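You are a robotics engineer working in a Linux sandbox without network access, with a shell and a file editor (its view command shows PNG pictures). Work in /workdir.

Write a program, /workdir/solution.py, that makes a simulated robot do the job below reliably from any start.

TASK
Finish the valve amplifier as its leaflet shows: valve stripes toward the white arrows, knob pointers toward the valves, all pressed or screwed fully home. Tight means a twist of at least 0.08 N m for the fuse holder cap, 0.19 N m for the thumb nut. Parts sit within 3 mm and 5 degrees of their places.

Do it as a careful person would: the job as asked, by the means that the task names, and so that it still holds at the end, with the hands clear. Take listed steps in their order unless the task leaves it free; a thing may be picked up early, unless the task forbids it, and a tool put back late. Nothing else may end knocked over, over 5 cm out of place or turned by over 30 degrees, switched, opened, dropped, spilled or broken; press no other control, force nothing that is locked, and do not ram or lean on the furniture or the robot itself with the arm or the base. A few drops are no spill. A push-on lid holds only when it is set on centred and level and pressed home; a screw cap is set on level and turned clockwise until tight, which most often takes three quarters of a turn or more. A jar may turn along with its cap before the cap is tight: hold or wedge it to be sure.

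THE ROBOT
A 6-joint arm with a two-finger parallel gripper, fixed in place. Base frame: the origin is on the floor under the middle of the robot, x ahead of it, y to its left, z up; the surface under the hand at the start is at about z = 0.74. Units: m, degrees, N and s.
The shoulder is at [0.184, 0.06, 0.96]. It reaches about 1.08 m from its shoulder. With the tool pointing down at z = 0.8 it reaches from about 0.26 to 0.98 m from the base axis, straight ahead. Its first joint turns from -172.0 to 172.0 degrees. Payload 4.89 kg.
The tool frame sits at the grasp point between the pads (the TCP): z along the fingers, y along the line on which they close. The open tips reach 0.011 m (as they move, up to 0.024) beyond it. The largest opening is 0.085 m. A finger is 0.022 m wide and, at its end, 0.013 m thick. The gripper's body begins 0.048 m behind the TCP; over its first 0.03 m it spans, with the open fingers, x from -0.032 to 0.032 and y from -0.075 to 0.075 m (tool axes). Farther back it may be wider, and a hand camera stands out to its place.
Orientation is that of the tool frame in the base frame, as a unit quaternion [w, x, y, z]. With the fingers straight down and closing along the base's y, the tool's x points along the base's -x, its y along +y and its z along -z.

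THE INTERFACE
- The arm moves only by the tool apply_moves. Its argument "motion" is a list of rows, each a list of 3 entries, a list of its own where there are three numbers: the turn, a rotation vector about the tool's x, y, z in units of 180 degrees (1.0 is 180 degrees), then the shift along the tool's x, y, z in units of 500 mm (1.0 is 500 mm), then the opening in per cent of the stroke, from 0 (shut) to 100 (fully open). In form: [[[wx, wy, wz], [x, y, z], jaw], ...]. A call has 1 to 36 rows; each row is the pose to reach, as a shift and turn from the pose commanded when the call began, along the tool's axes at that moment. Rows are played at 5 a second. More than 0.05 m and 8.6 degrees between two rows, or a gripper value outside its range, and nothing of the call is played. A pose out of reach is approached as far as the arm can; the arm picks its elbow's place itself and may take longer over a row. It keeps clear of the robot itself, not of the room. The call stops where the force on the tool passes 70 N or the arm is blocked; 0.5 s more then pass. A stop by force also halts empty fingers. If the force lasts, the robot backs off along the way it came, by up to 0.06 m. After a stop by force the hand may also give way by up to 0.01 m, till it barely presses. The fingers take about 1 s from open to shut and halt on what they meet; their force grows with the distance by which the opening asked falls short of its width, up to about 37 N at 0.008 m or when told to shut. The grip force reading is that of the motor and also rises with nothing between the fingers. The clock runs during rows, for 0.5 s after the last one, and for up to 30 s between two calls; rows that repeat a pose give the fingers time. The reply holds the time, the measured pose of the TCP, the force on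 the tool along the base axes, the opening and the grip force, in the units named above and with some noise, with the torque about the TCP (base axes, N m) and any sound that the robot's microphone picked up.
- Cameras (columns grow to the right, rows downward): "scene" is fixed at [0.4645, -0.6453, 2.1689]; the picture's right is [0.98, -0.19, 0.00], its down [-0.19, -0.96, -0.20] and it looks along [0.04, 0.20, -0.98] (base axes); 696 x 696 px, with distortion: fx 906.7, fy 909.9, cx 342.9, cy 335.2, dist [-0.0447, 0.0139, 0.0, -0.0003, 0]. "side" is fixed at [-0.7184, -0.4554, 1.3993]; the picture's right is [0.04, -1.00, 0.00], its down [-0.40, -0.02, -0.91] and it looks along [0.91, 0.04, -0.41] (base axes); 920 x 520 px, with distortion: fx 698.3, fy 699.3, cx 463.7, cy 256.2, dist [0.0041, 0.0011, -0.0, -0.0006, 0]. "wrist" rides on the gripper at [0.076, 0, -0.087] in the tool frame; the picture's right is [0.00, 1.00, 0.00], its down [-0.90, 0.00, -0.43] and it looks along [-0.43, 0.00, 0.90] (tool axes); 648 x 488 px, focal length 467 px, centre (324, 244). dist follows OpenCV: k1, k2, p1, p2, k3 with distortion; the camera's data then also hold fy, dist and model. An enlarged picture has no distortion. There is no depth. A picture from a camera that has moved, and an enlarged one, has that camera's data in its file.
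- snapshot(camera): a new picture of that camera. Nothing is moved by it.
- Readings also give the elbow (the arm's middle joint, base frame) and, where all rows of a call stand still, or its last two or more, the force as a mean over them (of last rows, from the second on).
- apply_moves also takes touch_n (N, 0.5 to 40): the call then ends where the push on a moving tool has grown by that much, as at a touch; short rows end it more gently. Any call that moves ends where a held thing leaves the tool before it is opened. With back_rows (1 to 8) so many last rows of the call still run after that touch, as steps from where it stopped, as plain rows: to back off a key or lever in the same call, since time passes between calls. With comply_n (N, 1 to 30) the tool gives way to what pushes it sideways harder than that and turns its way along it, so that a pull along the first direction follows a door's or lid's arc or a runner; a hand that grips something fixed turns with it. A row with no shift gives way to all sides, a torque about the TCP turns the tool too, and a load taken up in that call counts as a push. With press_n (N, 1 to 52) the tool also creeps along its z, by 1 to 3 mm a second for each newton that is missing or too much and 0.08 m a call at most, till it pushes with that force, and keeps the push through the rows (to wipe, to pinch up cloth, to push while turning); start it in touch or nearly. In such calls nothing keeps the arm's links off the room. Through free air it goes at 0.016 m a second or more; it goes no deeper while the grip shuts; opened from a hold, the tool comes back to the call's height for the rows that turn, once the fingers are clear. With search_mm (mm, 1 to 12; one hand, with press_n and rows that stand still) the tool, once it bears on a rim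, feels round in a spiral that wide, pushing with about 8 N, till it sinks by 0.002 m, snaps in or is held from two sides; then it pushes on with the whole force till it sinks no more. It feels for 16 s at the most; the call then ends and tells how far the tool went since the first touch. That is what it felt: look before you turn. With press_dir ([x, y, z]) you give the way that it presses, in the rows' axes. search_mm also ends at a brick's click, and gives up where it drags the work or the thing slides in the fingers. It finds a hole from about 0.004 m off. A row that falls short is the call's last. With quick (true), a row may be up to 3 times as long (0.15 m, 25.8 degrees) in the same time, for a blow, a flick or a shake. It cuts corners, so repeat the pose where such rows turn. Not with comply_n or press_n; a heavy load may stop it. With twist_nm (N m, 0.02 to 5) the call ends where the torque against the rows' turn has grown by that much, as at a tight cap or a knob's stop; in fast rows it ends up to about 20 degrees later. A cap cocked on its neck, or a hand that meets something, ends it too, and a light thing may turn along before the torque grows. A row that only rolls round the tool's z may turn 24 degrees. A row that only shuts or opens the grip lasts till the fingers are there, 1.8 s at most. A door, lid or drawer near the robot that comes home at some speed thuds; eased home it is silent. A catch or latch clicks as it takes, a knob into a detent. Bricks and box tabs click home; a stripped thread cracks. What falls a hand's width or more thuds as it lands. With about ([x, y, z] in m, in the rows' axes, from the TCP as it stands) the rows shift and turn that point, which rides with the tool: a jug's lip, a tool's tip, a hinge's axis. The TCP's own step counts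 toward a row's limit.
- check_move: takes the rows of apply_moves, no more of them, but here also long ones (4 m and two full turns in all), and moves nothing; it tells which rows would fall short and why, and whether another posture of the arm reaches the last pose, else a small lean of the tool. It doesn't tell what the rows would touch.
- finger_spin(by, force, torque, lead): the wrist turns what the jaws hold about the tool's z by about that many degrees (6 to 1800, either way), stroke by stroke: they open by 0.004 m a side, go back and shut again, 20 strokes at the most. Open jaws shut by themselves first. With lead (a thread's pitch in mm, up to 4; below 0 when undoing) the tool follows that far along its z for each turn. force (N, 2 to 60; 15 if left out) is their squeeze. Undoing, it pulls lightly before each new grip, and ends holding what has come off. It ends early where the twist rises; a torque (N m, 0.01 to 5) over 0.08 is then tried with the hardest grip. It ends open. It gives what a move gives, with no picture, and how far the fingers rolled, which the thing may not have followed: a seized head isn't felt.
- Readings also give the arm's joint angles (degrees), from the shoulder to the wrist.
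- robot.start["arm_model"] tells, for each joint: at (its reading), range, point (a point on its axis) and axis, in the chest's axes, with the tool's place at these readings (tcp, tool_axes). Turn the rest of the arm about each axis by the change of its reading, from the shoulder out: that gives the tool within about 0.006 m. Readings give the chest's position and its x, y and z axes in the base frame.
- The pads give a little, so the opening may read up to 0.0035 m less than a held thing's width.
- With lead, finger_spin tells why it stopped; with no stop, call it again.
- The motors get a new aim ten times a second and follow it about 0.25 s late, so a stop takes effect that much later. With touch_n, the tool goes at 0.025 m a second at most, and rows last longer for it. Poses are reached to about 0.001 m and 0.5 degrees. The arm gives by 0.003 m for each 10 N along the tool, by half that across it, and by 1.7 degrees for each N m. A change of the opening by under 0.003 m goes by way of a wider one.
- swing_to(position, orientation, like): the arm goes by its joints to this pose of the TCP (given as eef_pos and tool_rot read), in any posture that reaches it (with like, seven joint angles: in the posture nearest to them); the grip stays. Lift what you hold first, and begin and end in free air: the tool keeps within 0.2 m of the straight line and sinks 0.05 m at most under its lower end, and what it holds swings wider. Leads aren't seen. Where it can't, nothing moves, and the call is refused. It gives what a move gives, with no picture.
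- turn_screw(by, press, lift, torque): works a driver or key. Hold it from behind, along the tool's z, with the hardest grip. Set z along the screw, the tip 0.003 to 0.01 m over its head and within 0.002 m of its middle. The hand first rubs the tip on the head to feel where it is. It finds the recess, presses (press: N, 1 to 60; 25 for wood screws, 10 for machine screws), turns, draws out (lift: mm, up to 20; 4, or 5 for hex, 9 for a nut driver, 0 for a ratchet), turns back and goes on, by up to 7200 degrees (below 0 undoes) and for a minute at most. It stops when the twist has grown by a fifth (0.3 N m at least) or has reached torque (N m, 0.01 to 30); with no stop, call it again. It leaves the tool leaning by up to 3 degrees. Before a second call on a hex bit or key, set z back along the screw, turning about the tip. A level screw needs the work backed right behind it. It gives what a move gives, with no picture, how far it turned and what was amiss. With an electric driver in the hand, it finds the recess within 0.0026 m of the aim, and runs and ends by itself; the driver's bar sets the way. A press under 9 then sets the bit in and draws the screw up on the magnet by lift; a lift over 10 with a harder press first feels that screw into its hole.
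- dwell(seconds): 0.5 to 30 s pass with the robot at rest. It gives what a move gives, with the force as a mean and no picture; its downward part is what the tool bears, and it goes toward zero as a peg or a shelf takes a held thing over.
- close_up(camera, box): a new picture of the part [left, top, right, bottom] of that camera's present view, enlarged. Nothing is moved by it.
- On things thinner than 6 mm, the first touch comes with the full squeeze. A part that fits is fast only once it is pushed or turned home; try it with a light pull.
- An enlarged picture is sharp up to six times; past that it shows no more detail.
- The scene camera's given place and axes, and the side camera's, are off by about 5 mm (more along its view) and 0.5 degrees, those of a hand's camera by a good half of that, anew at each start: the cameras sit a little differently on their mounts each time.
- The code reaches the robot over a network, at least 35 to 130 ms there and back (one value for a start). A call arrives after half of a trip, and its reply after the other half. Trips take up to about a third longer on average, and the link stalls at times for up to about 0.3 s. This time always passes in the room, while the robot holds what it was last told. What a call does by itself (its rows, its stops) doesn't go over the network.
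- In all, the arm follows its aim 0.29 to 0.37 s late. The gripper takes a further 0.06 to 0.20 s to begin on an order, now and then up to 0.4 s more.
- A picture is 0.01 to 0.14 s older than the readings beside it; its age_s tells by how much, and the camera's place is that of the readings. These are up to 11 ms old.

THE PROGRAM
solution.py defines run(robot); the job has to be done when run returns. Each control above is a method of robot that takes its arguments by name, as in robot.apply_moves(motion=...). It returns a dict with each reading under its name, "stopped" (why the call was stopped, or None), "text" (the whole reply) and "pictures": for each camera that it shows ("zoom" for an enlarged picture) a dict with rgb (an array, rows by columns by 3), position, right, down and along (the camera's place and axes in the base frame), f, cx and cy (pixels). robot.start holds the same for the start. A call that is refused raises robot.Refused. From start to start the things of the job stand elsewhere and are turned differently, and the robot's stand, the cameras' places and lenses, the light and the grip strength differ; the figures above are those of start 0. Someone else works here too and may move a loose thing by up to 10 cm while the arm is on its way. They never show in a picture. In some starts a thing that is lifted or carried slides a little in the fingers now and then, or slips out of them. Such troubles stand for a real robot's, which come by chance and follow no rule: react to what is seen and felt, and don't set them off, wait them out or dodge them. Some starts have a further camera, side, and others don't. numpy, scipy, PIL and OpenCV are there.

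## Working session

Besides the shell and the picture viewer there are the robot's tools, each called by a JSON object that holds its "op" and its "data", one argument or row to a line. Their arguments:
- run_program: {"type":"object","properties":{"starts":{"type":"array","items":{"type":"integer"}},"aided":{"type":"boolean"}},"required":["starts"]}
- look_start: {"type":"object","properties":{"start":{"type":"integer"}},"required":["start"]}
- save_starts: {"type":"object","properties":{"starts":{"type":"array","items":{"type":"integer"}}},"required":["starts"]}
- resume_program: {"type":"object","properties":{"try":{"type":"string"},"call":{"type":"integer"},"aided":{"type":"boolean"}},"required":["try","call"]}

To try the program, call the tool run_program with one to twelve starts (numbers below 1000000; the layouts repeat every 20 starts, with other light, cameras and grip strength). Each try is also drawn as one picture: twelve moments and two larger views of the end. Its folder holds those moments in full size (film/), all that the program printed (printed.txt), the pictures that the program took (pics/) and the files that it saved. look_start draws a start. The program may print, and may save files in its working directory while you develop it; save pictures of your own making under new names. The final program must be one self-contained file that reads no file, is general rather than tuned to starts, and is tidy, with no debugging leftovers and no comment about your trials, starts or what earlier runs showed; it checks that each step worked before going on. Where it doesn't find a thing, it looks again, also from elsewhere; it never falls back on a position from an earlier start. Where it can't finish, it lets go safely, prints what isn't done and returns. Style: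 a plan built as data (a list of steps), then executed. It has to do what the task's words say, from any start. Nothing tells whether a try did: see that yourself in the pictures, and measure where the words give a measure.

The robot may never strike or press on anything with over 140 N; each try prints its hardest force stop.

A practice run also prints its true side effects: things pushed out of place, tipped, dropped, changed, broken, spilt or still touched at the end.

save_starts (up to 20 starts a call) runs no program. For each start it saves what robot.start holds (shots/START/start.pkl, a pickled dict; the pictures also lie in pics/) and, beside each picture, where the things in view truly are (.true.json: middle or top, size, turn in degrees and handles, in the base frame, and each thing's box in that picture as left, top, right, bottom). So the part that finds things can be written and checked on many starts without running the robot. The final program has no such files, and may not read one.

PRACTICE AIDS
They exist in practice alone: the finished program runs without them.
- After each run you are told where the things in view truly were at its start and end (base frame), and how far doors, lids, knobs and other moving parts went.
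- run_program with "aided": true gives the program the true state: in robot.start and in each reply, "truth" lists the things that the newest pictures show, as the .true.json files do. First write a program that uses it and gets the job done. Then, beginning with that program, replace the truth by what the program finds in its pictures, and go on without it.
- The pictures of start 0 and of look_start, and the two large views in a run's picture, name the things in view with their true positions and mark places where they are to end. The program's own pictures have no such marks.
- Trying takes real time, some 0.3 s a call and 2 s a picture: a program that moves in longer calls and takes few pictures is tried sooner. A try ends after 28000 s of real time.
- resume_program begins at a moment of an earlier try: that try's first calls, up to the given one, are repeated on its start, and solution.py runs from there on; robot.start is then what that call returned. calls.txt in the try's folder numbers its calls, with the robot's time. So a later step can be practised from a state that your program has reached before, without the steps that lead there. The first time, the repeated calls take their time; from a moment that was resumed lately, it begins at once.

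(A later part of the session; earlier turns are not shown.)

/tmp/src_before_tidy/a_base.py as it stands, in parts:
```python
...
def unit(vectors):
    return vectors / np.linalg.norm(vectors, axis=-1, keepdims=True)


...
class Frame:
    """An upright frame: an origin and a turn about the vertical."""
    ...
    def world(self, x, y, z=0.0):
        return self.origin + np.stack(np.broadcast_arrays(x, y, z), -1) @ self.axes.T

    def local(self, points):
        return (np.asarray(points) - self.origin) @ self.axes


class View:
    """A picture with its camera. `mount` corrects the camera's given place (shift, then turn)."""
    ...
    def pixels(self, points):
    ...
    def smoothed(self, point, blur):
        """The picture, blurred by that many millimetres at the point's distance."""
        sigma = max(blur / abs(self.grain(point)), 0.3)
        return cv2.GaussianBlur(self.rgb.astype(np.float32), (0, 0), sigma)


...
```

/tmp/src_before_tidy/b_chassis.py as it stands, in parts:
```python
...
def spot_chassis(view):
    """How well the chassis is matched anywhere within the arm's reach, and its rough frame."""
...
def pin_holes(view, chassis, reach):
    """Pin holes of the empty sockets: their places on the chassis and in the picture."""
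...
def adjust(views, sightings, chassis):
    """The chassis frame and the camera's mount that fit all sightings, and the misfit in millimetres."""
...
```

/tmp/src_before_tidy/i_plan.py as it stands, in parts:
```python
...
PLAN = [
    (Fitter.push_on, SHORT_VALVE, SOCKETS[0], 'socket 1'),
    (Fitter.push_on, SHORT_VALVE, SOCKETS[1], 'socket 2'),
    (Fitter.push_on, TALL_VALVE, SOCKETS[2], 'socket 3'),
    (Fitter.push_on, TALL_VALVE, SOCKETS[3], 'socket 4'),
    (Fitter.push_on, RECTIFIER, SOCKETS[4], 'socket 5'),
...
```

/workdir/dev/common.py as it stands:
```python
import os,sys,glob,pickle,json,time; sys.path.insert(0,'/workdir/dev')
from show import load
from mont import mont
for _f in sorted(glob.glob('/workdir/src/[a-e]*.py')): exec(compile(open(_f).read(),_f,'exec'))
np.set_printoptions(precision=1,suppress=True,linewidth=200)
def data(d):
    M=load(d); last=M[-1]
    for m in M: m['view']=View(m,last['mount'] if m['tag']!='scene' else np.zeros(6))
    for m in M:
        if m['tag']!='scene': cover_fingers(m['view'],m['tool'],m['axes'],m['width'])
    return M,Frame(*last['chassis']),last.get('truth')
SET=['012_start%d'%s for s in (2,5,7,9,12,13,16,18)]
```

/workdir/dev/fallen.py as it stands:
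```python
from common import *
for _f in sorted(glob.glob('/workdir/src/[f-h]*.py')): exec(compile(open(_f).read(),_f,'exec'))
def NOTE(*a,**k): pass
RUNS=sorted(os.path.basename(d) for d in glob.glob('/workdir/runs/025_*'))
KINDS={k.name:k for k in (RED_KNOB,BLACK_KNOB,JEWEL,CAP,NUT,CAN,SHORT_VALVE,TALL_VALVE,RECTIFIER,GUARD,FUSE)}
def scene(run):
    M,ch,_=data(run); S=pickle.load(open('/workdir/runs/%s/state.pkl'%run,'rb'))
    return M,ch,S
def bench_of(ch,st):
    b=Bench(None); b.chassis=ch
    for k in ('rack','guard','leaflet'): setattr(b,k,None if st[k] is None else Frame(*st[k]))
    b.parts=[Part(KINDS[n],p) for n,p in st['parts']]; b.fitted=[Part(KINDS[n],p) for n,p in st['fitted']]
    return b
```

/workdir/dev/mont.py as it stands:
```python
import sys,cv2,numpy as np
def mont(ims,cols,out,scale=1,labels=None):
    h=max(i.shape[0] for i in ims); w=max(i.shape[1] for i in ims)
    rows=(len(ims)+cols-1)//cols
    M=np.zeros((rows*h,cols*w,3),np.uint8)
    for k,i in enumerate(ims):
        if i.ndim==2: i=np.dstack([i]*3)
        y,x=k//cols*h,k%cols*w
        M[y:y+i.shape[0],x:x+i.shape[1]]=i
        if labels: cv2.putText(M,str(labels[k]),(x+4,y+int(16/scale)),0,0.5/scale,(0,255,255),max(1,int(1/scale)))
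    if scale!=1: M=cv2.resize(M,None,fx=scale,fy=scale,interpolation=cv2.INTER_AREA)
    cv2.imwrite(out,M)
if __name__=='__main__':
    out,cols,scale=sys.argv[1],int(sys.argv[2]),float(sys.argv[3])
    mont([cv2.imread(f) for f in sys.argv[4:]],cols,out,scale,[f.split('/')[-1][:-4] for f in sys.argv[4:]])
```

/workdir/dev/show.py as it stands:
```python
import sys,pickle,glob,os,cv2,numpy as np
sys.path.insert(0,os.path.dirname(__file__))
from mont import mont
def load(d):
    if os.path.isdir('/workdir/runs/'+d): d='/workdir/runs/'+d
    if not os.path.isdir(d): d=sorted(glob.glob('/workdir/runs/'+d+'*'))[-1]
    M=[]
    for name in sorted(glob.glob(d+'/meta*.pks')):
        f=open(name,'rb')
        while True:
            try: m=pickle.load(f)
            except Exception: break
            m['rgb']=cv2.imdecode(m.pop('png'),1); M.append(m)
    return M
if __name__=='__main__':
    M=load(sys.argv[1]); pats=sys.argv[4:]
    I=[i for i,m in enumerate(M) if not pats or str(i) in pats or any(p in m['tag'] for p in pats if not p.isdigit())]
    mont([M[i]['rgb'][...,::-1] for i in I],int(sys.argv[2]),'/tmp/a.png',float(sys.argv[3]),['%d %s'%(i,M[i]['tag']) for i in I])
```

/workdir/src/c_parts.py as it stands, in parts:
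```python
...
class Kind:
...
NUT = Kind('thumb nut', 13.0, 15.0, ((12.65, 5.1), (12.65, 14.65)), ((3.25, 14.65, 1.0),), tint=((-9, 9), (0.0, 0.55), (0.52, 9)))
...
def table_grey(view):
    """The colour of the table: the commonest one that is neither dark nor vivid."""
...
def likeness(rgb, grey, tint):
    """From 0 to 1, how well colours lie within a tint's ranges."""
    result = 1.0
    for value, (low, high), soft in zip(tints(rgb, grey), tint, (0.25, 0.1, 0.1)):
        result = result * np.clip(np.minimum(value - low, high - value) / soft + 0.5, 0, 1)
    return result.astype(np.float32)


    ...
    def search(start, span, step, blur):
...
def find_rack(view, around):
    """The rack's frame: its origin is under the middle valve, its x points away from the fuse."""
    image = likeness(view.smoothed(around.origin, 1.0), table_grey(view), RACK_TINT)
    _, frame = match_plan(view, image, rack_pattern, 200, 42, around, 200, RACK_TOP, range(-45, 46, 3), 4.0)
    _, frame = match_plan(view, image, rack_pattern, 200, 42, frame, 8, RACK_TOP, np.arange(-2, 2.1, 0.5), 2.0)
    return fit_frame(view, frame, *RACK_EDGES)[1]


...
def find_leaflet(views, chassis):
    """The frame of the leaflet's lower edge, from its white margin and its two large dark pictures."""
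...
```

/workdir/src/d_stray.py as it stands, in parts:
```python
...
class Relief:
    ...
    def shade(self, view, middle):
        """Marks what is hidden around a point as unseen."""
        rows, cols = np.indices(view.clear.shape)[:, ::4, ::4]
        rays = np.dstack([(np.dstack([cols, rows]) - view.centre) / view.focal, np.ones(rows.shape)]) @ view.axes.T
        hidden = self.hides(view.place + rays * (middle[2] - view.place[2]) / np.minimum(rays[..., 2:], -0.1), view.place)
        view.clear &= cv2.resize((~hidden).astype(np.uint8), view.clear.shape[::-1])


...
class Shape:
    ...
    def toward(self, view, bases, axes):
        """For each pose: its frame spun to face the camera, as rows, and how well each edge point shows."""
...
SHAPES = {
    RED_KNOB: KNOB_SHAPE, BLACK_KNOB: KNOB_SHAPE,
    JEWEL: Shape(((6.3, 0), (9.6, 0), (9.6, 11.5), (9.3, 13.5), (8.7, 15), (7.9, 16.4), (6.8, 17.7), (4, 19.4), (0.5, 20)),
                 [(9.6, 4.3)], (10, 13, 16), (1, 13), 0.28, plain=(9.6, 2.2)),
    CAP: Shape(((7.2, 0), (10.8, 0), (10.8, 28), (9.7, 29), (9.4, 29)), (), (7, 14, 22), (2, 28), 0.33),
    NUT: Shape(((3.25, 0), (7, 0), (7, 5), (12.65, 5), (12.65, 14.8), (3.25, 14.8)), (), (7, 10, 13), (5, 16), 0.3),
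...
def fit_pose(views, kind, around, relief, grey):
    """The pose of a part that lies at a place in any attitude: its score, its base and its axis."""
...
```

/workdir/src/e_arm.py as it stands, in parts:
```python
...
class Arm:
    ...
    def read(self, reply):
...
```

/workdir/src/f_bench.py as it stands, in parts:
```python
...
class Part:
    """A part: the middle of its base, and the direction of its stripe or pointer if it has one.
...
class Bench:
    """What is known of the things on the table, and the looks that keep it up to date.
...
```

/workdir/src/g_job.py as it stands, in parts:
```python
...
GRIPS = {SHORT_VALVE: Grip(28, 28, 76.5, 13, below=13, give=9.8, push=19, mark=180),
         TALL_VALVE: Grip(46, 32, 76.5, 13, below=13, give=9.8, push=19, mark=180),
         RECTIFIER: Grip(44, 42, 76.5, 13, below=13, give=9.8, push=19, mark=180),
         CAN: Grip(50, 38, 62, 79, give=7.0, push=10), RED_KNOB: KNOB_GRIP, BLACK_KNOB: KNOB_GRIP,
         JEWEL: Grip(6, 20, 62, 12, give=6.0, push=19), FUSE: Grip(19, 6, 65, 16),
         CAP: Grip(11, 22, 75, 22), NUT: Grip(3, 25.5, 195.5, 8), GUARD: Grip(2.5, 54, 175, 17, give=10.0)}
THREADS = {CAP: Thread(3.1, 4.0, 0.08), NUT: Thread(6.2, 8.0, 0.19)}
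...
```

View /workdir/runs/031_start205/film.png

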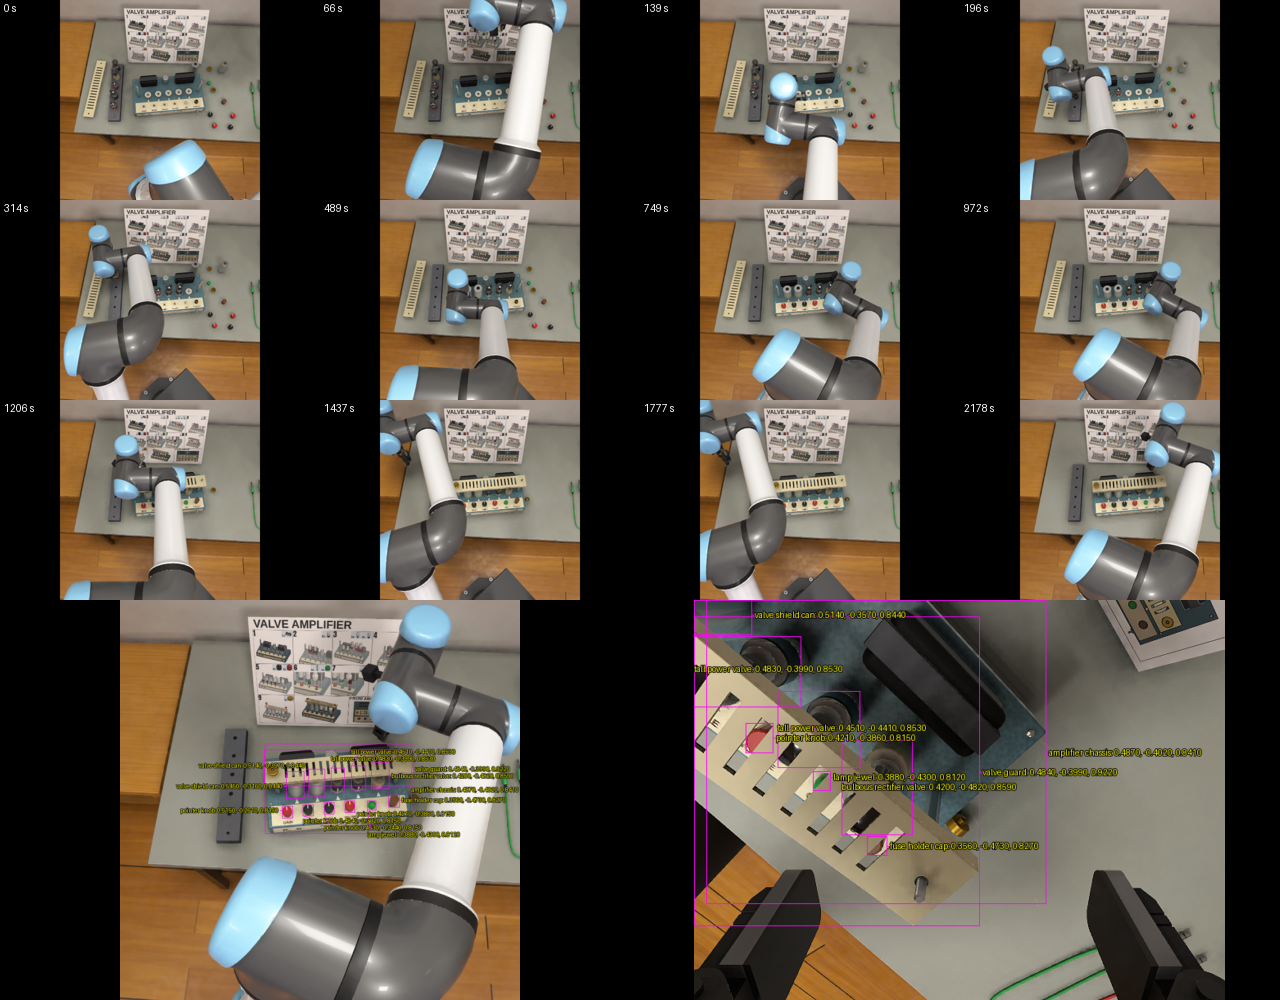

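```bash
cd /workdir; ls runs/031_start205 runs/031_start205/film; ls runs/031_start205/pics | wc -l; ls runs/031_start205/pics | tail -20; grep -n "left the\|thud" runs/031_start205/calls.txt | head; tail -5 runs/031_start205/calls.txt; cat src/d_stray.py
```

```text
runs/031_start205:
calls.txt
film
film.png
pics
printed.txt
solution.py

runs/031_start205/film:
00_0s.png
01_66s.png
02_139s.png
03_196s.png
04_314s.png
05_489s.png
06_749s.png
07_972s.png
08_1206s.png
09_1437s.png
10_1777s.png
11_2178s.png
596
977_zoom.json
977_zoom.png
979_zoom.json
979_zoom.png
981_zoom.json
981_zoom.png
983_zoom.json
983_zoom.png
986_zoom.json
986_zoom.png
988_zoom.json
988_zoom.png
990_zoom.json
990_zoom.png
992_zoom.json
992_zoom.png
997_wrist.json
997_wrist.png
999_wrist.json
999_wrist.png
1069 2168.7 s apply_moves
1070 2168.8 s close_up
1071 2174.7 s apply_moves
1072 2176.7 s apply_moves
1073 2177.7 s apply_moves


# ---------------------------------------------------------------- finding a part that has fallen

class Relief:
    """The heights of upright columns (x, y, radius, top) as a map around a place on the table."""

    STEP, CELLS = 2.0, 800

    def __init__(self, middle, columns):
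        self.corner = middle[:2] - self.STEP * self.CELLS / 2
        heights = np.full((self.CELLS, self.CELLS), middle[2], np.float32)
        for column in columns[np.argsort(columns[:, 3])]:
            cv2.circle(heights, self.cell(column).tolist(), int(round(column[2] / self.STEP)), column[3], -1)
        self.maps = {0: cv2.morphologyEx(heights, cv2.MORPH_CLOSE, np.ones((5, 5), np.uint8))}

    def cell(self, points):
        return np.clip(np.rint((points[..., :2] - self.corner) / self.STEP), 0, self.CELLS - 1).astype(int)

    def top(self, points, radius=0):
        """The greatest height within that distance of each point, or the least for a radius below zero."""
        if radius not in self.maps:
            disc = cv2.getStructuringElement(cv2.MORPH_ELLIPSE, (2 * int(abs(radius) / self.STEP) + 1,) * 2)
            self.maps[radius] = (cv2.dilate if radius > 0 else cv2.erode)(self.maps[0], disc)
        cell = self.cell(points)
        return self.maps[radius][cell[..., 1], cell[..., 0]]

    def lift(self, points, radius):
        """How far a set of points has to rise to be above everything within that distance."""
        return (self.top(points, radius) - points[..., 2]).max(-1)

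    def hides(self, points, eye):
        ray = (eye - points) / (eye[2] - points[..., 2:])
        return np.any([self.top(points + rise * ray) > points[..., 2] + rise for rise in np.geomspace(6, 150, 14)], 0)

    def shade(self, view, middle):
        """Marks what is hidden around a point as unseen."""
        rows, cols = np.indices(view.clear.shape)[:, ::4, ::4]
        rays = np.dstack([(np.dstack([cols, rows]) - view.centre) / view.focal, np.ones(rows.shape)]) @ view.axes.T
        hidden = self.hides(view.place + rays * (middle[2] - view.place[2]) / np.minimum(rays[..., 2:], -0.1), view.place)
        view.clear &= cv2.resize((~hidden).astype(np.uint8), view.clear.shape[::-1])


def painted_over(view, bodies):
    """A copy of a view in which convex bodies are replaced by their surroundings."""
    copy = View(view.picture, view.mount)
    for corners in bodies:
        cover(copy, corners)
    copy.rgb = cv2.inpaint(view.rgb, 1 - copy.clear, 2, cv2.INPAINT_TELEA)
    return copy


def new_spots(pairs, kind, relief, area):
    """Places at which pairs of old and new views show something new in the part's colour, the likeliest first."""
    size = min(kind.radius, 16.0)
    points = area.world(*grid(520, 290, 2.0))
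    points[..., 2] = relief.top(points) + min(size, 0.7 * kind.height)
    total, weight = 0.0, 0.0
    for old, new in pairs:
        seen = new.shows(points) & old.sees(points)
        seen[seen] = ~relief.hides(points[seen], new.place)
        before, now = (view.colours(points, cv2.GaussianBlur(view.rgb, (0, 0), 1.2)) for view in (old, new))
        light, red, yellow = tints(now, before)
        change = np.clip(np.sqrt(light ** 2 + 4 * red ** 2 + 4 * yellow ** 2) / 0.25 - 0.5, 0, 1)
        total, weight = total + seen * change * likeness(now, table_grey(old), kind.tint), weight + seen
    score = cv2.GaussianBlur((total / (weight + 0.7)).astype(np.float32), (0, 0), 7.5 if kind is CAN else 0.25 * size)
    peaks = (score == ndimage.maximum_filter(score, 25)) & (score > 0.08)
    return points[peaks][np.argsort(-score[peaks])]


class Shape:
    """A round part as edges that can be sought in any attitude.

    profile: (radius, height) from bottom to top; bands: further rings that show on its side.
    tinted: heights at which it has its colour; plain: a ring (radius, height) on its side that has not.
    waist: the range of heights at which it can be gripped; fair: the least rating of a true pose.
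    Each edge point has the normals of two faces. A crease shows where either face does, a smooth point
    only on the silhouette.
    """

    def __init__(self, profile, bands, tinted, waist, fair, plain=None):
        profile = np.array(profile, float)
        steps = np.diff(profile, axis=0)
        faces = steps[:, ::-1] * [1, -1] / np.linalg.norm(steps, axis=1, keepdims=True)
        rings = [(ring, (1, 0), (1, 0), False) for ring in bands]
        for ring, before, after in zip(profile, np.vstack([faces[:1], faces]), np.vstack([faces, faces[-1:]])):
            smooth = 0.85 < before @ after < 0.9999
            rings.append((ring, (before + after) / 2 if smooth else before, after, smooth))
        pieces, angles = [], np.arange(9.0, 360.0, 18.0)
        for ring, first, second, smooth in rings:
            points, onward, first, second = (ring_points(0.0, np.eye(3), *pair, angles + turn)
                                             for pair, turn in ((ring, 0), (ring, 1), (first, 0), (second, 0)))
            pieces.append((points, onward - points, np.stack([first, second], 1), [smooth] * len(points)))
        for low, high, face in zip(profile, profile[1:], faces):
            for side in (-1, 1) if face[0] > 0.5 else ():
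                points, onward = line_points(np.array([(0, *low), (0, *high)]) * [1, side, 1])
                normals = np.tile([0, side * face[0], face[1]], (len(points), 2, 1))
                pieces.append((points, onward - points, normals, [True] * len(points)))
        self.points, self.tangents, self.normals, self.smooth = (np.concatenate(piece) for piece in zip(*pieces))
        self.tinted, self.waist = np.array(tinted, float), np.arange(*waist)
        self.plain = None if plain is None else ring_points(0.0, np.eye(3), *plain, np.arange(-45, 46, 15))
        self.height, self.fair = profile[:, 1].max(), fair

    def toward(self, view, bases, axes):
        """For each pose: its frame spun to face the camera, as rows, and how well each edge point shows."""
        sight = unit(view.place - bases)
        side = unit(np.cross(axes, sight))
        frames = np.stack([np.cross(side, axes), side, axes], 1)
        first, second = np.einsum('nij,nj->ni', frames, sight) @ self.normals.transpose(1, 2, 0)
        return frames, np.clip(np.where(self.smooth, 1.5 - 7 * abs(first), 6 * np.maximum(first, second)), 0, 1)


KNOB_SHAPE = Shape(((3.4, 0), (11.8, 0), (11.6, 17), (10.6, 19), (10.3, 19)), (), (5, 10, 14), (2, 17), 0.33)
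SHAPES = {
    RED_KNOB: KNOB_SHAPE, BLACK_KNOB: KNOB_SHAPE,
    JEWEL: Shape(((6.3, 0), (9.6, 0), (9.6, 11.5), (9.3, 13.5), (8.7, 15), (7.9, 16.4), (6.8, 17.7), (4, 19.4), (0.5, 20)),
                 [(9.6, 4.3)], (10, 13, 16), (1, 13), 0.28, plain=(9.6, 2.2)),
    CAP: Shape(((7.2, 0), (10.8, 0), (10.8, 28), (9.7, 29), (9.4, 29)), (), (7, 14, 22), (2, 28), 0.33),
    NUT: Shape(((3.25, 0), (7, 0), (7, 5), (12.65, 5), (12.65, 14.8), (3.25, 14.8)), (), (7, 10, 13), (5, 16), 0.3),
    CAN: Shape(((18, 0), (19, 0), (19, 84), (8, 84)), (), (), (10, 75), 0.35),
    SHORT_VALVE: Shape(((9, 1), (15, 1), (15, 17), (13.8, 17), (13.8, 55), (12, 60), (8, 63), (0.5, 64)),
                       ((11.45, 25.2), (11.45, 46)), (5, 9, 13), (30, 55), 0.25),
    TALL_VALVE: Shape(((9, 1), (16, 1), (16, 20.5), (15.5, 20.5), (15.5, 77), (13.5, 82), (9, 85), (0.5, 86)),
                      ((11.45, 29.1), (11.45, 68)), (5, 10, 15), (35, 75), 0.25),
    RECTIFIER: Shape(((9, 1), (16.6, 1), (16.6, 20.5), (15, 20.5), (21, 50), (21, 62), (14, 80), (14, 90), (12, 94.5),
                      (8, 97), (0.5, 98)), ((11.45, 29.1), (11.45, 80)), (5, 10, 15), (50, 63), 0.19)}


def edge_map(view, middle, blur):
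    """For each pixel the direction of its edge, as the cosine and sine of twice the angle, and whether it is seen."""
    logs = np.log(view.smoothed(middle, blur) + 10.0)
    dx, dy = (cv2.Sobel(logs, cv2.CV_32F, *axis, scale=blur / view.grain(middle) / 8) for axis in ((1, 0), (0, 1)))
    xx, yy, xy = (dx * dx).mean(2), (dy * dy).mean(2), (dx * dy).mean(2)
    power = xx + yy + 0.04 ** 2
    return np.dstack([(xx - yy) / power, 2 * xy / power, np.ones_like(power)]) * view.clear[..., None]


def rate_poses(shape, views, edge_maps, tint_maps, relief, middles, axes):
    """How well the pictures bear out each pose: up to 1 for its edges, less for a wrong colour or a place inside things."""
    bases = middles - axes * shape.height / 2
    gain, count, wrong = 0.0, 0.0, 0.0
    for view, edges, tint in zip(views, edge_maps, tint_maps):
        frames, shown = shape.toward(view, bases, axes)
        local = (middles.mean(0) - view.place) @ view.axes
        flatten = view.axes[:, :2] - np.outer(view.axes[:, 2], local[:2] / local[2])
        dx, dy = np.moveaxis(shape.tangents @ (frames @ flatten), -1, 0)
        points = bases[:, None] + shape.points @ frames
        cos, sin, seen = np.moveaxis(view.colours(points, edges), -1, 0)
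        gain += (shown * (cos * (dy * dy - dx * dx) - 2 * sin * dx * dy) / (dx * dx + dy * dy + 1e-12)).sum(1)
        count += (shown * (0.2 + 0.6 * seen)).sum(1) + 0.1 * len(shape.points)
        if len(shape.tinted):
            wrong += view.colours(bases[:, None] + shape.tinted[:, None] * axes[:, None], tint).mean(1)
        if shape.plain is not None:
            ring = bases[:, None] + shape.plain @ frames
            wrong += (view.shows(ring) - view.colours(ring, tint)).clip(0, 1).mean(1)
    sunk = np.clip(relief.top(points, -4) - points[..., 2] - 1, 0, 3).mean(1)
    standing = np.clip(1 - np.hypot(*axes[:, :2].T) / 0.3, 0, 1)
    return gain / count - 0.3 * wrong / len(views) - 0.3 * sunk + 0.05 * standing


def fit_pose(views, kind, around, relief, grey):
    """The pose of a part that lies at a place in any attitude: its score, its base and its axis."""
    shape, rng, count = SHAPES[kind], np.random.default_rng(0), 10000
    tint_maps = [(1 - likeness(view.smoothed(around, 1.0), grey, kind.tint)) * view.clear for view in views]
    axes = unit(rng.normal(size=(count, 3)) * rng.choice([(1, 1, 1), (1, 1, 0.1), (0.1, 0.1, 1)], count, p=(0.45, 0.45, 0.1)))
    heights = rng.uniform(0, shape.height, (count, 1))
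    if len(shape.tinted):
        heights[::2] = shape.tinted.mean()
    middles = around + rng.normal(0, 6, (count, 3)) + axes * (shape.height / 2 - heights)
    for blur, keep, rounds in ((2.5, 40, 5), (1.2, 12, 8), (0.5, 3, 12)):
        rate = partial(rate_poses, shape, views, [edge_map(view, around, blur) for view in views], tint_maps, relief)
        best = []
        for i in np.argsort(-rate(middles, axes))[:1500]:
            gaps = np.linalg.norm(middles[best] - middles[i], axis=1)
            gaps += shape.height * np.linalg.norm(axes[best] - axes[i], axis=1) / 2
            if len(best) < keep and (gaps > 2 * blur).all():
                best.append(i)
        middles, axes = np.tile(middles[best], (2, 1)), np.vstack([axes[best], -axes[best]])
        for k in range(rounds):
            shifts, turns = np.linspace(0, 2 * blur * 0.82 ** k, 24)[:, None, None] * rng.normal(size=(2, 24, len(axes), 3))
            tried, turned = (middles + shifts).reshape(-1, 3), unit(axes + turns / (0.4 * max(shape.height, 24))).reshape(-1, 3)
            scores = rate(tried, turned).reshape(24, -1)
            picks = scores.argmax(0) * len(axes) + np.arange(len(axes))
            middles, axes, scores = tried[picks], turned[picks], scores.max(0)
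    i = np.argmax(scores)
    return scores[i], middles[i] - axes[i] * shape.height / 2, axes[i]
```

```bash
cd /workdir && python3 - <<'EOF'
import glob, re, json, cv2, numpy as np
fs = sorted(glob.glob('runs/031_start205/pics/*.png'), key=lambda f: int(re.search(r'/(\d+)_', f).group(1)))
print(len(fs))
print([f.split('/')[-1][:-4] for f in fs if int(re.search(r'/(\d+)_', f).group(1)) > 600])
print(open(fs[-1][:-3]+'json').read())
EOF
sed -n 600,700p runs/031_start205/calls.txt | tr '\n' ';'; cat dev/replay.py | head -60
```

```text
298
[]
{"position": [0.4795, -0.4016, 1.1351], "right": [0.1244, 0.9922, -0.004], "down": [0.9922, -0.1244, 0.0126], "along": [0.012, -0.0055, -0.9999], "f": 467.4, "cx": 324.0, "cy": 244.0, "age_s": 0.092}
600 1104.1 s apply_moves;601 1105.9 s apply_moves;602 1107.3 s apply_moves;603 1115.2 s apply_moves;604 1117.2 s apply_moves;605 1118.1 s apply_moves;606 1119.1 s apply_moves;607 1120.5 s apply_moves;608 1128.5 s apply_moves;609 1130.2 s apply_moves;610 1131.8 s apply_moves;611 1139.8 s apply_moves;612 1141.5 s apply_moves;613 1142.5 s apply_moves;614 1143.4 s apply_moves;615 1144.4 s apply_moves;616 1145.3 s apply_moves;617 1146.3 s apply_moves;618 1147.3 s apply_moves;619 1148.6 s apply_moves;620 1156.8 s apply_moves;621 1158.6 s apply_moves;622 1160.8 s apply_moves;623 1168.8 s apply_moves;624 1170.5 s apply_moves;625 1171.5 s apply_moves;626 1172.9 s apply_moves;627 1180.9 s apply_moves;628 1182.6 s apply_moves;629 1184.0 s apply_moves;630 1192.0 s apply_moves;631 1193.8 s apply_moves;632 1194.7 s apply_moves;633 1195.7 s apply_moves;634 1196.6 s apply_moves;635 1198.2 s apply_moves;636 1206.3 s apply_moves;637 1208.0 s apply_moves;638 1209.4 s apply_moves;639 1217.4 s apply_moves;640 1219.1 s apply_moves;641 1220.1 s apply_moves;642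 1221.7 s apply_moves;643 1229.6 s apply_moves;644 1231.4 s apply_moves;645 1233.0 s apply_moves;646 1241.0 s apply_moves;647 1242.7 s apply_moves;648 1243.7 s apply_moves;649 1244.6 s apply_moves;650 1246.0 s apply_moves;651 1252.1 s apply_moves;652 1253.5 s apply_moves;653 1259.5 s apply_moves;654 1260.8 s apply_moves;655 1261.7 s apply_moves;656 1262.7 s apply_moves;657 1263.7 s apply_moves;658 1264.6 s apply_moves;659 1265.6 s apply_moves;660 1266.5 s apply_moves;661 1268.1 s apply_moves;662 1271.1 s apply_moves;663 1271.3 s close_up;664 1275.6 s apply_moves;665 1275.7 s close_up;666 1279.4 s apply_moves;667 1279.5 s close_up;668 1280.5 s apply_moves;669 1281.4 s apply_moves;670 1282.4 s apply_moves;671 1283.4 s apply_moves;672 1284.3 s apply_moves;673 1285.3 s apply_moves;674 1287.4 s apply_moves;675 1288.4 s apply_moves;676 1289.3 s apply_moves;677 1290.3 s apply_moves;678 1291.2 s apply_moves;679 1292.2 s apply_moves;680 1293.2 s apply_moves;681 1294.7 s apply_moves;682 1294.8 s close_up;683 1296.5 s apply_moves;684 1298.8 s apply_moves;685 1300.2 s apply_moves;686 1301.9 s apply_moves;687 1303.9 s apply_moves;688 1307.1 s apply_moves;689 1307.2 s snapshot;690 1311.2 s apply_moves;691 1311.4 s snapshot;692 1315.3 s apply_moves;693 1315.5 s snapshot;694 1317.8 s apply_moves;695 1318.0 s snapshot;696 1322.9 s apply_moves;697 1323.0 s close_up;698 1326.5 s apply_moves;699 1326.6 s close_up;700 1330.4 s apply_moves;from fallen import *
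import re
NAME={'short preamp valve':SHORT_VALVE,'tall power valve':TALL_VALVE,'bulbous rectifier valve':RECTIFIER,'valve shield can':CAN,'pointer knob':RED_KNOB,'lamp jewel':JEWEL,'fuse holder cap':CAP,'thumb nut':NUT,'fuse':FUSE,'valve guard':GUARD}
class R: pass
def replay(run,line):
    """a rescuer with the bench as it about was at a line of the log"""
    L=open('/workdir/runs/%s/log.txt'%run).read().split('\n'); M,ch,_=data(run)
    num=lambda s:[float(x) for x in re.findall(r'-?\d+\.?\d*',s)]
    r=R(); r.start=pickle.load(open('/workdir/shots/0/start.pkl','rb')); f=Rescuer(r); b=f.bench; b.chassis=ch
    l=num([x for x in L if '* leaflet' in x][0]); b.leaflet=Frame(ch.world(*l[1:4]),ch.yaw+l[4]); b.rack=Frame(ch.world(-270,40),ch.yaw+90)
    done=[x for x in L[:line] if re.match(r'  \* == .* 0$',x)]
    exec(open('/workdir/src/i_plan.py').read(),globals())
    for _,k,spot,_ in PLAN[:len(done)-1]: b.fitted.append(Part(k,np.array([*spot,GRIPS[k].seat-(THREADS[k].depth if k in THREADS else 0)])))
    for k in LOOSE_STOCK:
        x=[x for x in L if x.startswith('  * %s [('%k.name)][0]; v=num(x.replace('float64',''))
        for j in range(len(v)//3):
            p=ch.world(*v[3*j+1:3*j+3]); (b.parts.append(Part(k,p)) if j<b.stock(k)-(k is PLAN[len(done)-1][1]) else b.vacated.append(p))
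    b.grey=table_grey(M[10]['view'])
    return f,M,ch,L
```

```bash
cd /workdir && python3 - <<'EOF'
import glob, re, json, cv2, numpy as np
fs = sorted(glob.glob('runs/031_start205/pics/*.png'), key=lambda f: int(re.search(r'/(\d+)_[a-z]+\.png', f).group(1)))
print([f.split('/')[-1][:-4] for f in fs if int(re.search(r'/(\d+)_[a-z]+\.png', f).group(1)) > 660][:90])
EOF
cat dev/fallen.py; ls dev
```

```text
['719_zoom', '721_zoom', '723_zoom', '738_zoom', '745_wrist', '747_wrist', '749_wrist', '751_wrist', '753_zoom', '755_zoom', '757_zoom', '759_zoom', '762_wrist', '764_wrist', '766_wrist', '768_wrist', '770_wrist', '772_wrist', '774_wrist', '776_wrist', '778_wrist', '780_wrist', '782_wrist', '784_wrist', '786_wrist', '788_wrist', '790_wrist', '792_wrist', '794_wrist', '796_zoom', '798_zoom', '800_zoom', '802_zoom', '806_zoom', '808_zoom', '810_zoom', '812_zoom', '815_zoom', '817_zoom', '819_zoom', '821_zoom', '826_wrist', '828_wrist', '830_wrist', '832_wrist', '834_zoom', '836_zoom', '838_zoom', '841_zoom', '843_wrist', '845_wrist', '847_wrist', '849_wrist', '851_wrist', '853_wrist', '855_wrist', '857_wrist', '859_wrist', '861_wrist', '863_wrist', '865_wrist', '867_wrist', '869_wrist', '871_wrist', '873_wrist', '875_wrist', '877_zoom', '879_zoom', '881_zoom', '883_zoom', '887_zoom', '889_zoom', '891_zoom', '893_zoom', '896_zoom', '898_zoom', '900_zoom', '902_zoom', '907_wrist', '909_wrist', '911_wrist', '913_wrist', '915_zoom', '917_zoom', '920_zoom', '922_zoom', '924_wrist', '926_wrist', '928_wrist', '930_wrist']
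from common import *
for _f in sorted(glob.glob('/workdir/src/[f-h]*.py')): exec(compile(open(_f).read(),_f,'exec'))
def NOTE(*a,**k): pass
RUNS=sorted(os.path.basename(d) for d in glob.glob('/workdir/runs/025_*'))
KINDS={k.name:k for k in (RED_KNOB,BLACK_KNOB,JEWEL,CAP,NUT,CAN,SHORT_VALVE,TALL_VALVE,RECTIFIER,GUARD,FUSE)}
def scene(run):
    M,ch,_=data(run); S=pickle.load(open('/workdir/runs/%s/state.pkl'%run,'rb'))
    return M,ch,S
def bench_of(ch,st):
    b=Bench(None); b.chassis=ch
    for k in ('rack','guard','leaflet'): setattr(b,k,None if st[k] is None else Frame(*st[k]))
    b.parts=[Part(KINDS[n],p) for n,p in st['parts']]; b.fitted=[Part(KINDS[n],p) for n,p in st['fitted']]
    return b
ba0.py
common.py
dbg.py
drops.py
ed.py
fallen.py
lg.sh
lib0.py
lib1.py
mont.py
moved.py
plain.py
proto.py
proto2.py
proto3.py
replay.py
rims.py
sec.sh
show.py
slides.py
smoke.py
t_bias.py
t_cal.py
t_cap.py
t_faint.py
t_fit.py
t_g.py
t_grey.py
t_grey2.py
t_hand.py
t_hold.py
t_kind.py
t_leaf.py
t_leaf2.py
t_leaf3.py
t_mark.py
t_mock.py
t_nut.py
t_rock.py
t_room.py
t_shift.py
t_side.py
t_spot.py
t_swing.py
tri1.py
tri2.py
unused.py
vis0.py
x3.npy
x_all.py
x_drop.py
x_fall.py
x_gdrop.py
x_limit.py
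x_plain.py
x_probe.py
x_pull.py
x_push.py
x_rescue.py
x_screw.py
x_seat.py
x_survey.py
```

```bash
cd /workdir && python3 - <<'EOF'
import cv2, numpy as np
def M(names, out, cols=4, w=400):
    ims=[]
    for n in names:
        im=cv2.imread('runs/031_start205/pics/%s.png'%n); im=cv2.resize(im,(w,int(w*0.753))); cv2.putText(im,n,(5,20),0,0.6,(0,255,255),2); ims.append(im)
    while len(ims)%cols: ims.append(ims[0]*0)
    cv2.imwrite(out,np.vstack([np.hstack(ims[i:i+cols]) for i in range(0,len(ims),cols)]))
M(['738_zoom','745_wrist','747_wrist','749_wrist','753_zoom','755_zoom','757_zoom','759_zoom','796_zoom','798_zoom','800_zoom','802_zoom','806_zoom','808_zoom','810_zoom','812_zoom','815_zoom','817_zoom','819_zoom','821_zoom'],'/tmp/m.png',4,380)
EOF
cat dev/common.py
```

```text
import os,sys,glob,pickle,json,time; sys.path.insert(0,'/workdir/dev')
from show import load
from mont import mont
for _f in sorted(glob.glob('/workdir/src/[a-e]*.py')): exec(compile(open(_f).read(),_f,'exec'))
np.set_printoptions(precision=1,suppress=True,linewidth=200)
def data(d):
    M=load(d); last=M[-1]
    for m in M: m['view']=View(m,last['mount'] if m['tag']!='scene' else np.zeros(6))
    for m in M:
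        if m['tag']!='scene': cover_fingers(m['view'],m['tool'],m['axes'],m['width'])
    return M,Frame(*last['chassis']),last.get('truth')
SET=['012_start%d'%s for s in (2,5,7,9,12,13,16,18)]
```

View /tmp/m.png

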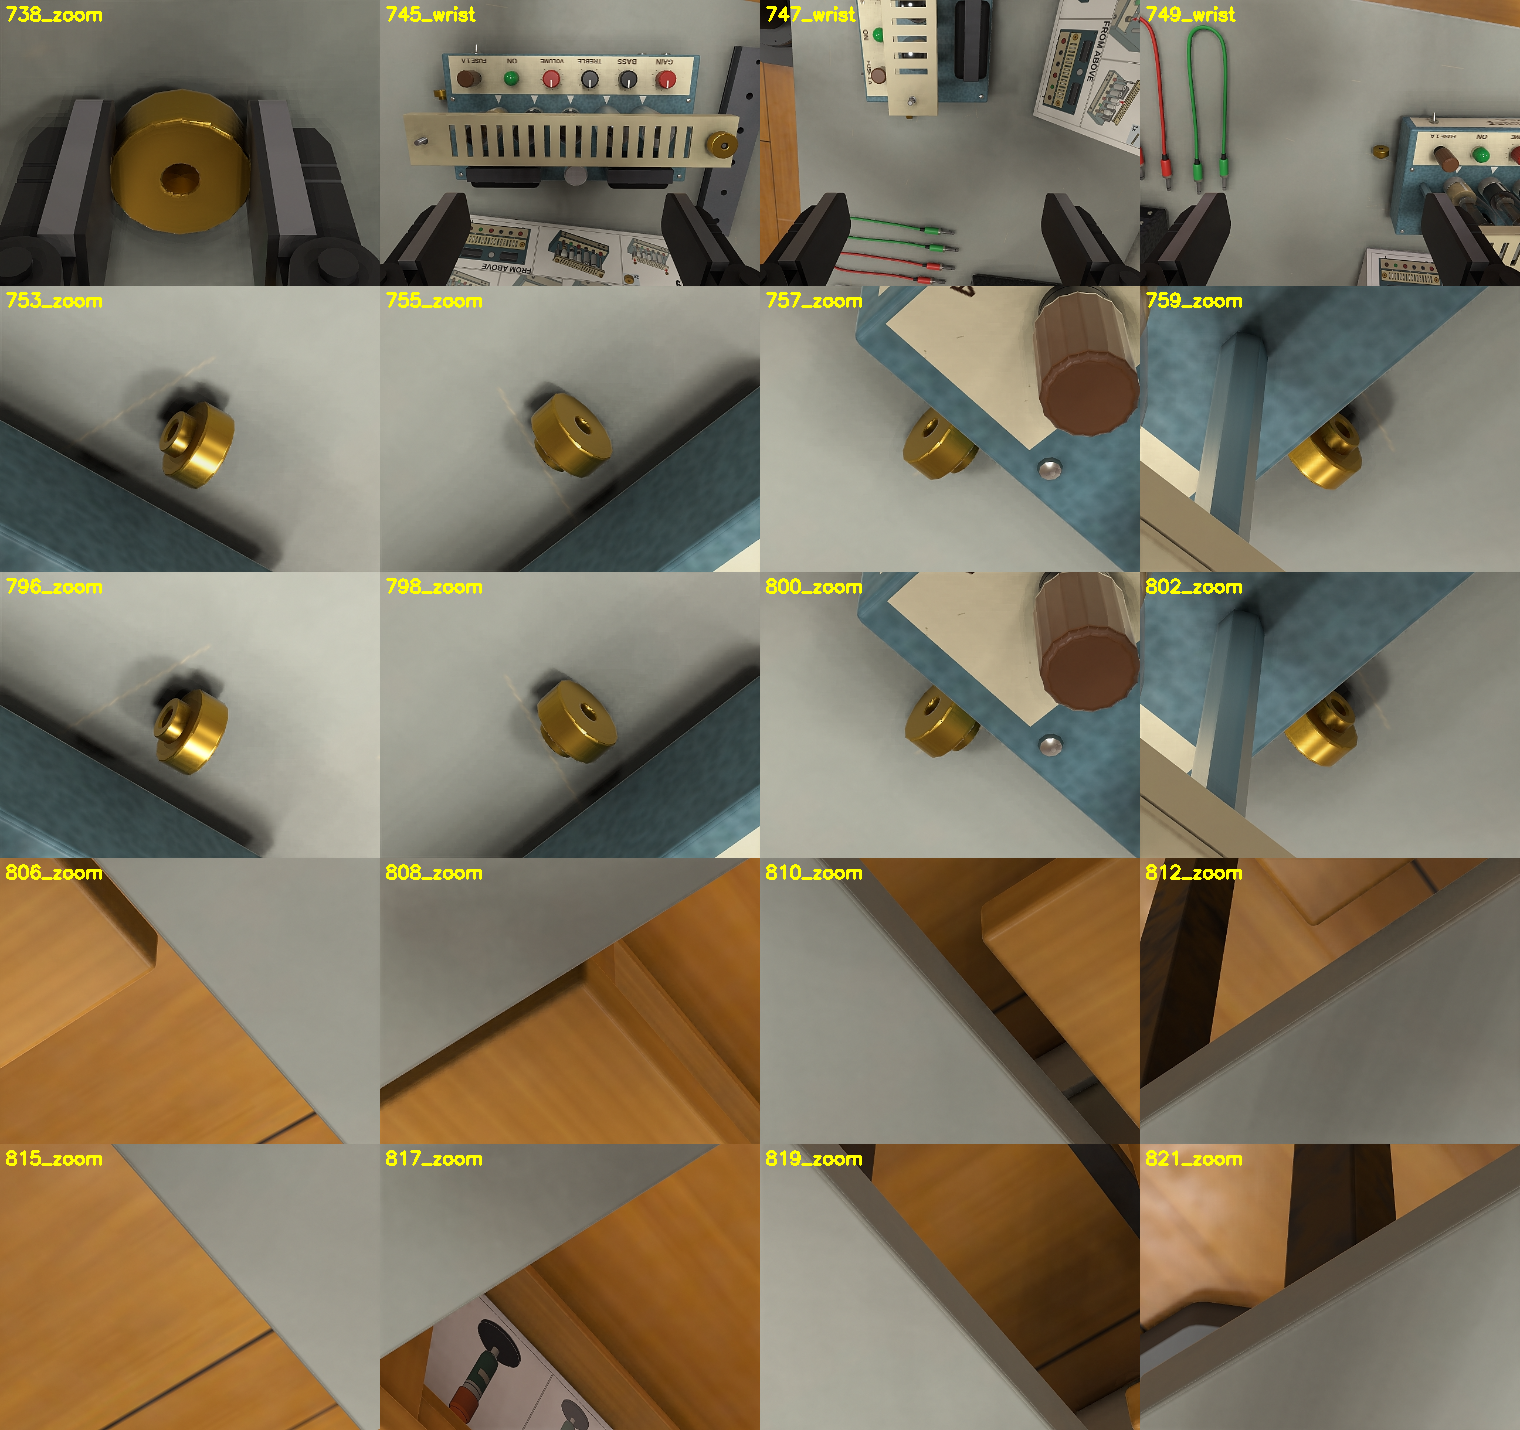

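```bash
cd /workdir && cat > dev/offline.py <<'EOF'
from fallen import *
import re
def pics(run):
    out={}
    for f in glob.glob('/workdir/runs/%s/pics/*.png'%run):
        m=re.search(r'/(\d+)_([a-z]+)\.png',f)
        if m.group(2) in('wrist','zoom'):
            d=json.load(open(f[:-3]+'json')); d['rgb']=cv2.imread(f)[...,::-1].copy(); out[int(m.group(1))]=d
    return dict(sorted(out.items()))
def calibrated(P):
    K=[k for k in P if k>0]
    _,ch=spot_chassis(View(P[K[0]])); views=[View(P[k]) for k in K[1:9]]
    for reach in (16,2): ch,mount,err=adjust(views,[pin_holes(v,ch,reach) for v in views],ch)
    return ch,mount,err,K
EOF
cat > /tmp/t.py <<'EOF'
import sys; sys.path.insert(0,'/workdir/dev')
from offline import *
P=pics('031_start205'); ch,mount,err,K=calibrated(P); print(ch.origin,ch.yaw,mount,err,K[:20])
V=lambda k:View(P[k],mount)
b=Bench(None); b.chassis=ch; b.grey=table_grey(V(K[9]))
b.leaflet=find_leaflet([V(k) for k in K[10:15]],ch); b.rack=find_rack(V(K[14]),Frame(ch.world(-270,40),ch.yaw+90))
exec(open('/workdir/src/i_plan.py').read())
for _,k,spot,_ in PLAN[:16]: b.fitted.append(Part(k,np.array([*spot,GRIPS[k].seat-(THREADS[k].depth if k in THREADS else 0)])))
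pickle.dump((ch.origin,ch.yaw,mount,b.grey,b.leaflet.origin,b.leaflet.yaw,b.rack.origin,b.rack.yaw),open('/tmp/s205.pkl','wb'))
relief=b.relief()
for ks in ((753,755,757,759),(796,798,800,802)):
    views=[V(k) for k in ks]
    A=sum(np.eye(3)-np.outer(d,d) for d in [unit(v.axes@np.r_[(np.array(v.rgb.shape[1::-1])/2-v.centre)/v.focal,1]) for v in views])
    B=sum((np.eye(3)-np.outer(d,d))@v.place for v in views for d in [unit(v.axes@np.r_[(np.array(v.rgb.shape[1::-1])/2-v.centre)/v.focal,1])])
    around=np.linalg.solve(A,B); print('around',ch.local(around))
    for v in views: relief.shade(v,around)
    sc,base,axis=fit_pose(views,NUT,around,relief,b.grey); print(sc,ch.local(base),axis@ch.axes, ch.local(base+axis*7.4))
    S=SHAPES[NUT]; ims=[]
    for v in views:
        im=v.rgb[...,::-1].copy(); im[v.clear==0]//=2
        fr,sh=S.toward(v,base[None],axis[None]); pts=v.pixels(base+S.points@fr[0])
        for p,s in zip(pts,sh[0]):
            if s>0.3: cv2.circle(im,tuple(np.rint(p).astype(int).tolist()),2,(255,0,255),-1)
        ims.append(im); ims.append(cv2.cvtColor((255*likeness(v.smoothed(around,1.0),b.grey,NUT.tint)).astype(np.uint8),cv2.COLOR_GRAY2BGR))
    cv2.imwrite('/tmp/m%d.png'%ks[0],np.vstack([np.hstack([cv2.resize(i,(430,324)) for i in ims[j::2]]) for j in (0,1)]))
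cv2.imwrite('/tmp/m.png',np.vstack([cv2.imread('/tmp/m753.png'),cv2.imread('/tmp/m796.png')]))
EOF
python3 /tmp/t.py
```

```text
[ 481.3 -399.4  740. ] -126.79428228427295 [ 1.9 -2.5  1.4 -0.2 -0.1 -0.1] 0.10894932425290829 [3, 6, 8, 11, 13, 16, 18, 21, 23, 26, 28, 31, 33, 36, 38, 41, 43, 46, 49, 55]
around [206.5 -28.    5.1]
0.2952980638460011 [207.1 -24.9  14.4] [ 0. -0. -1.] [207.4 -25.    7. ]
around [208.5 -28.    7.3]
0.29827846555848814 [211.6 -27.2  -0.3] [-0.1  0.   1. ] [211.1 -26.9   7.1]
```

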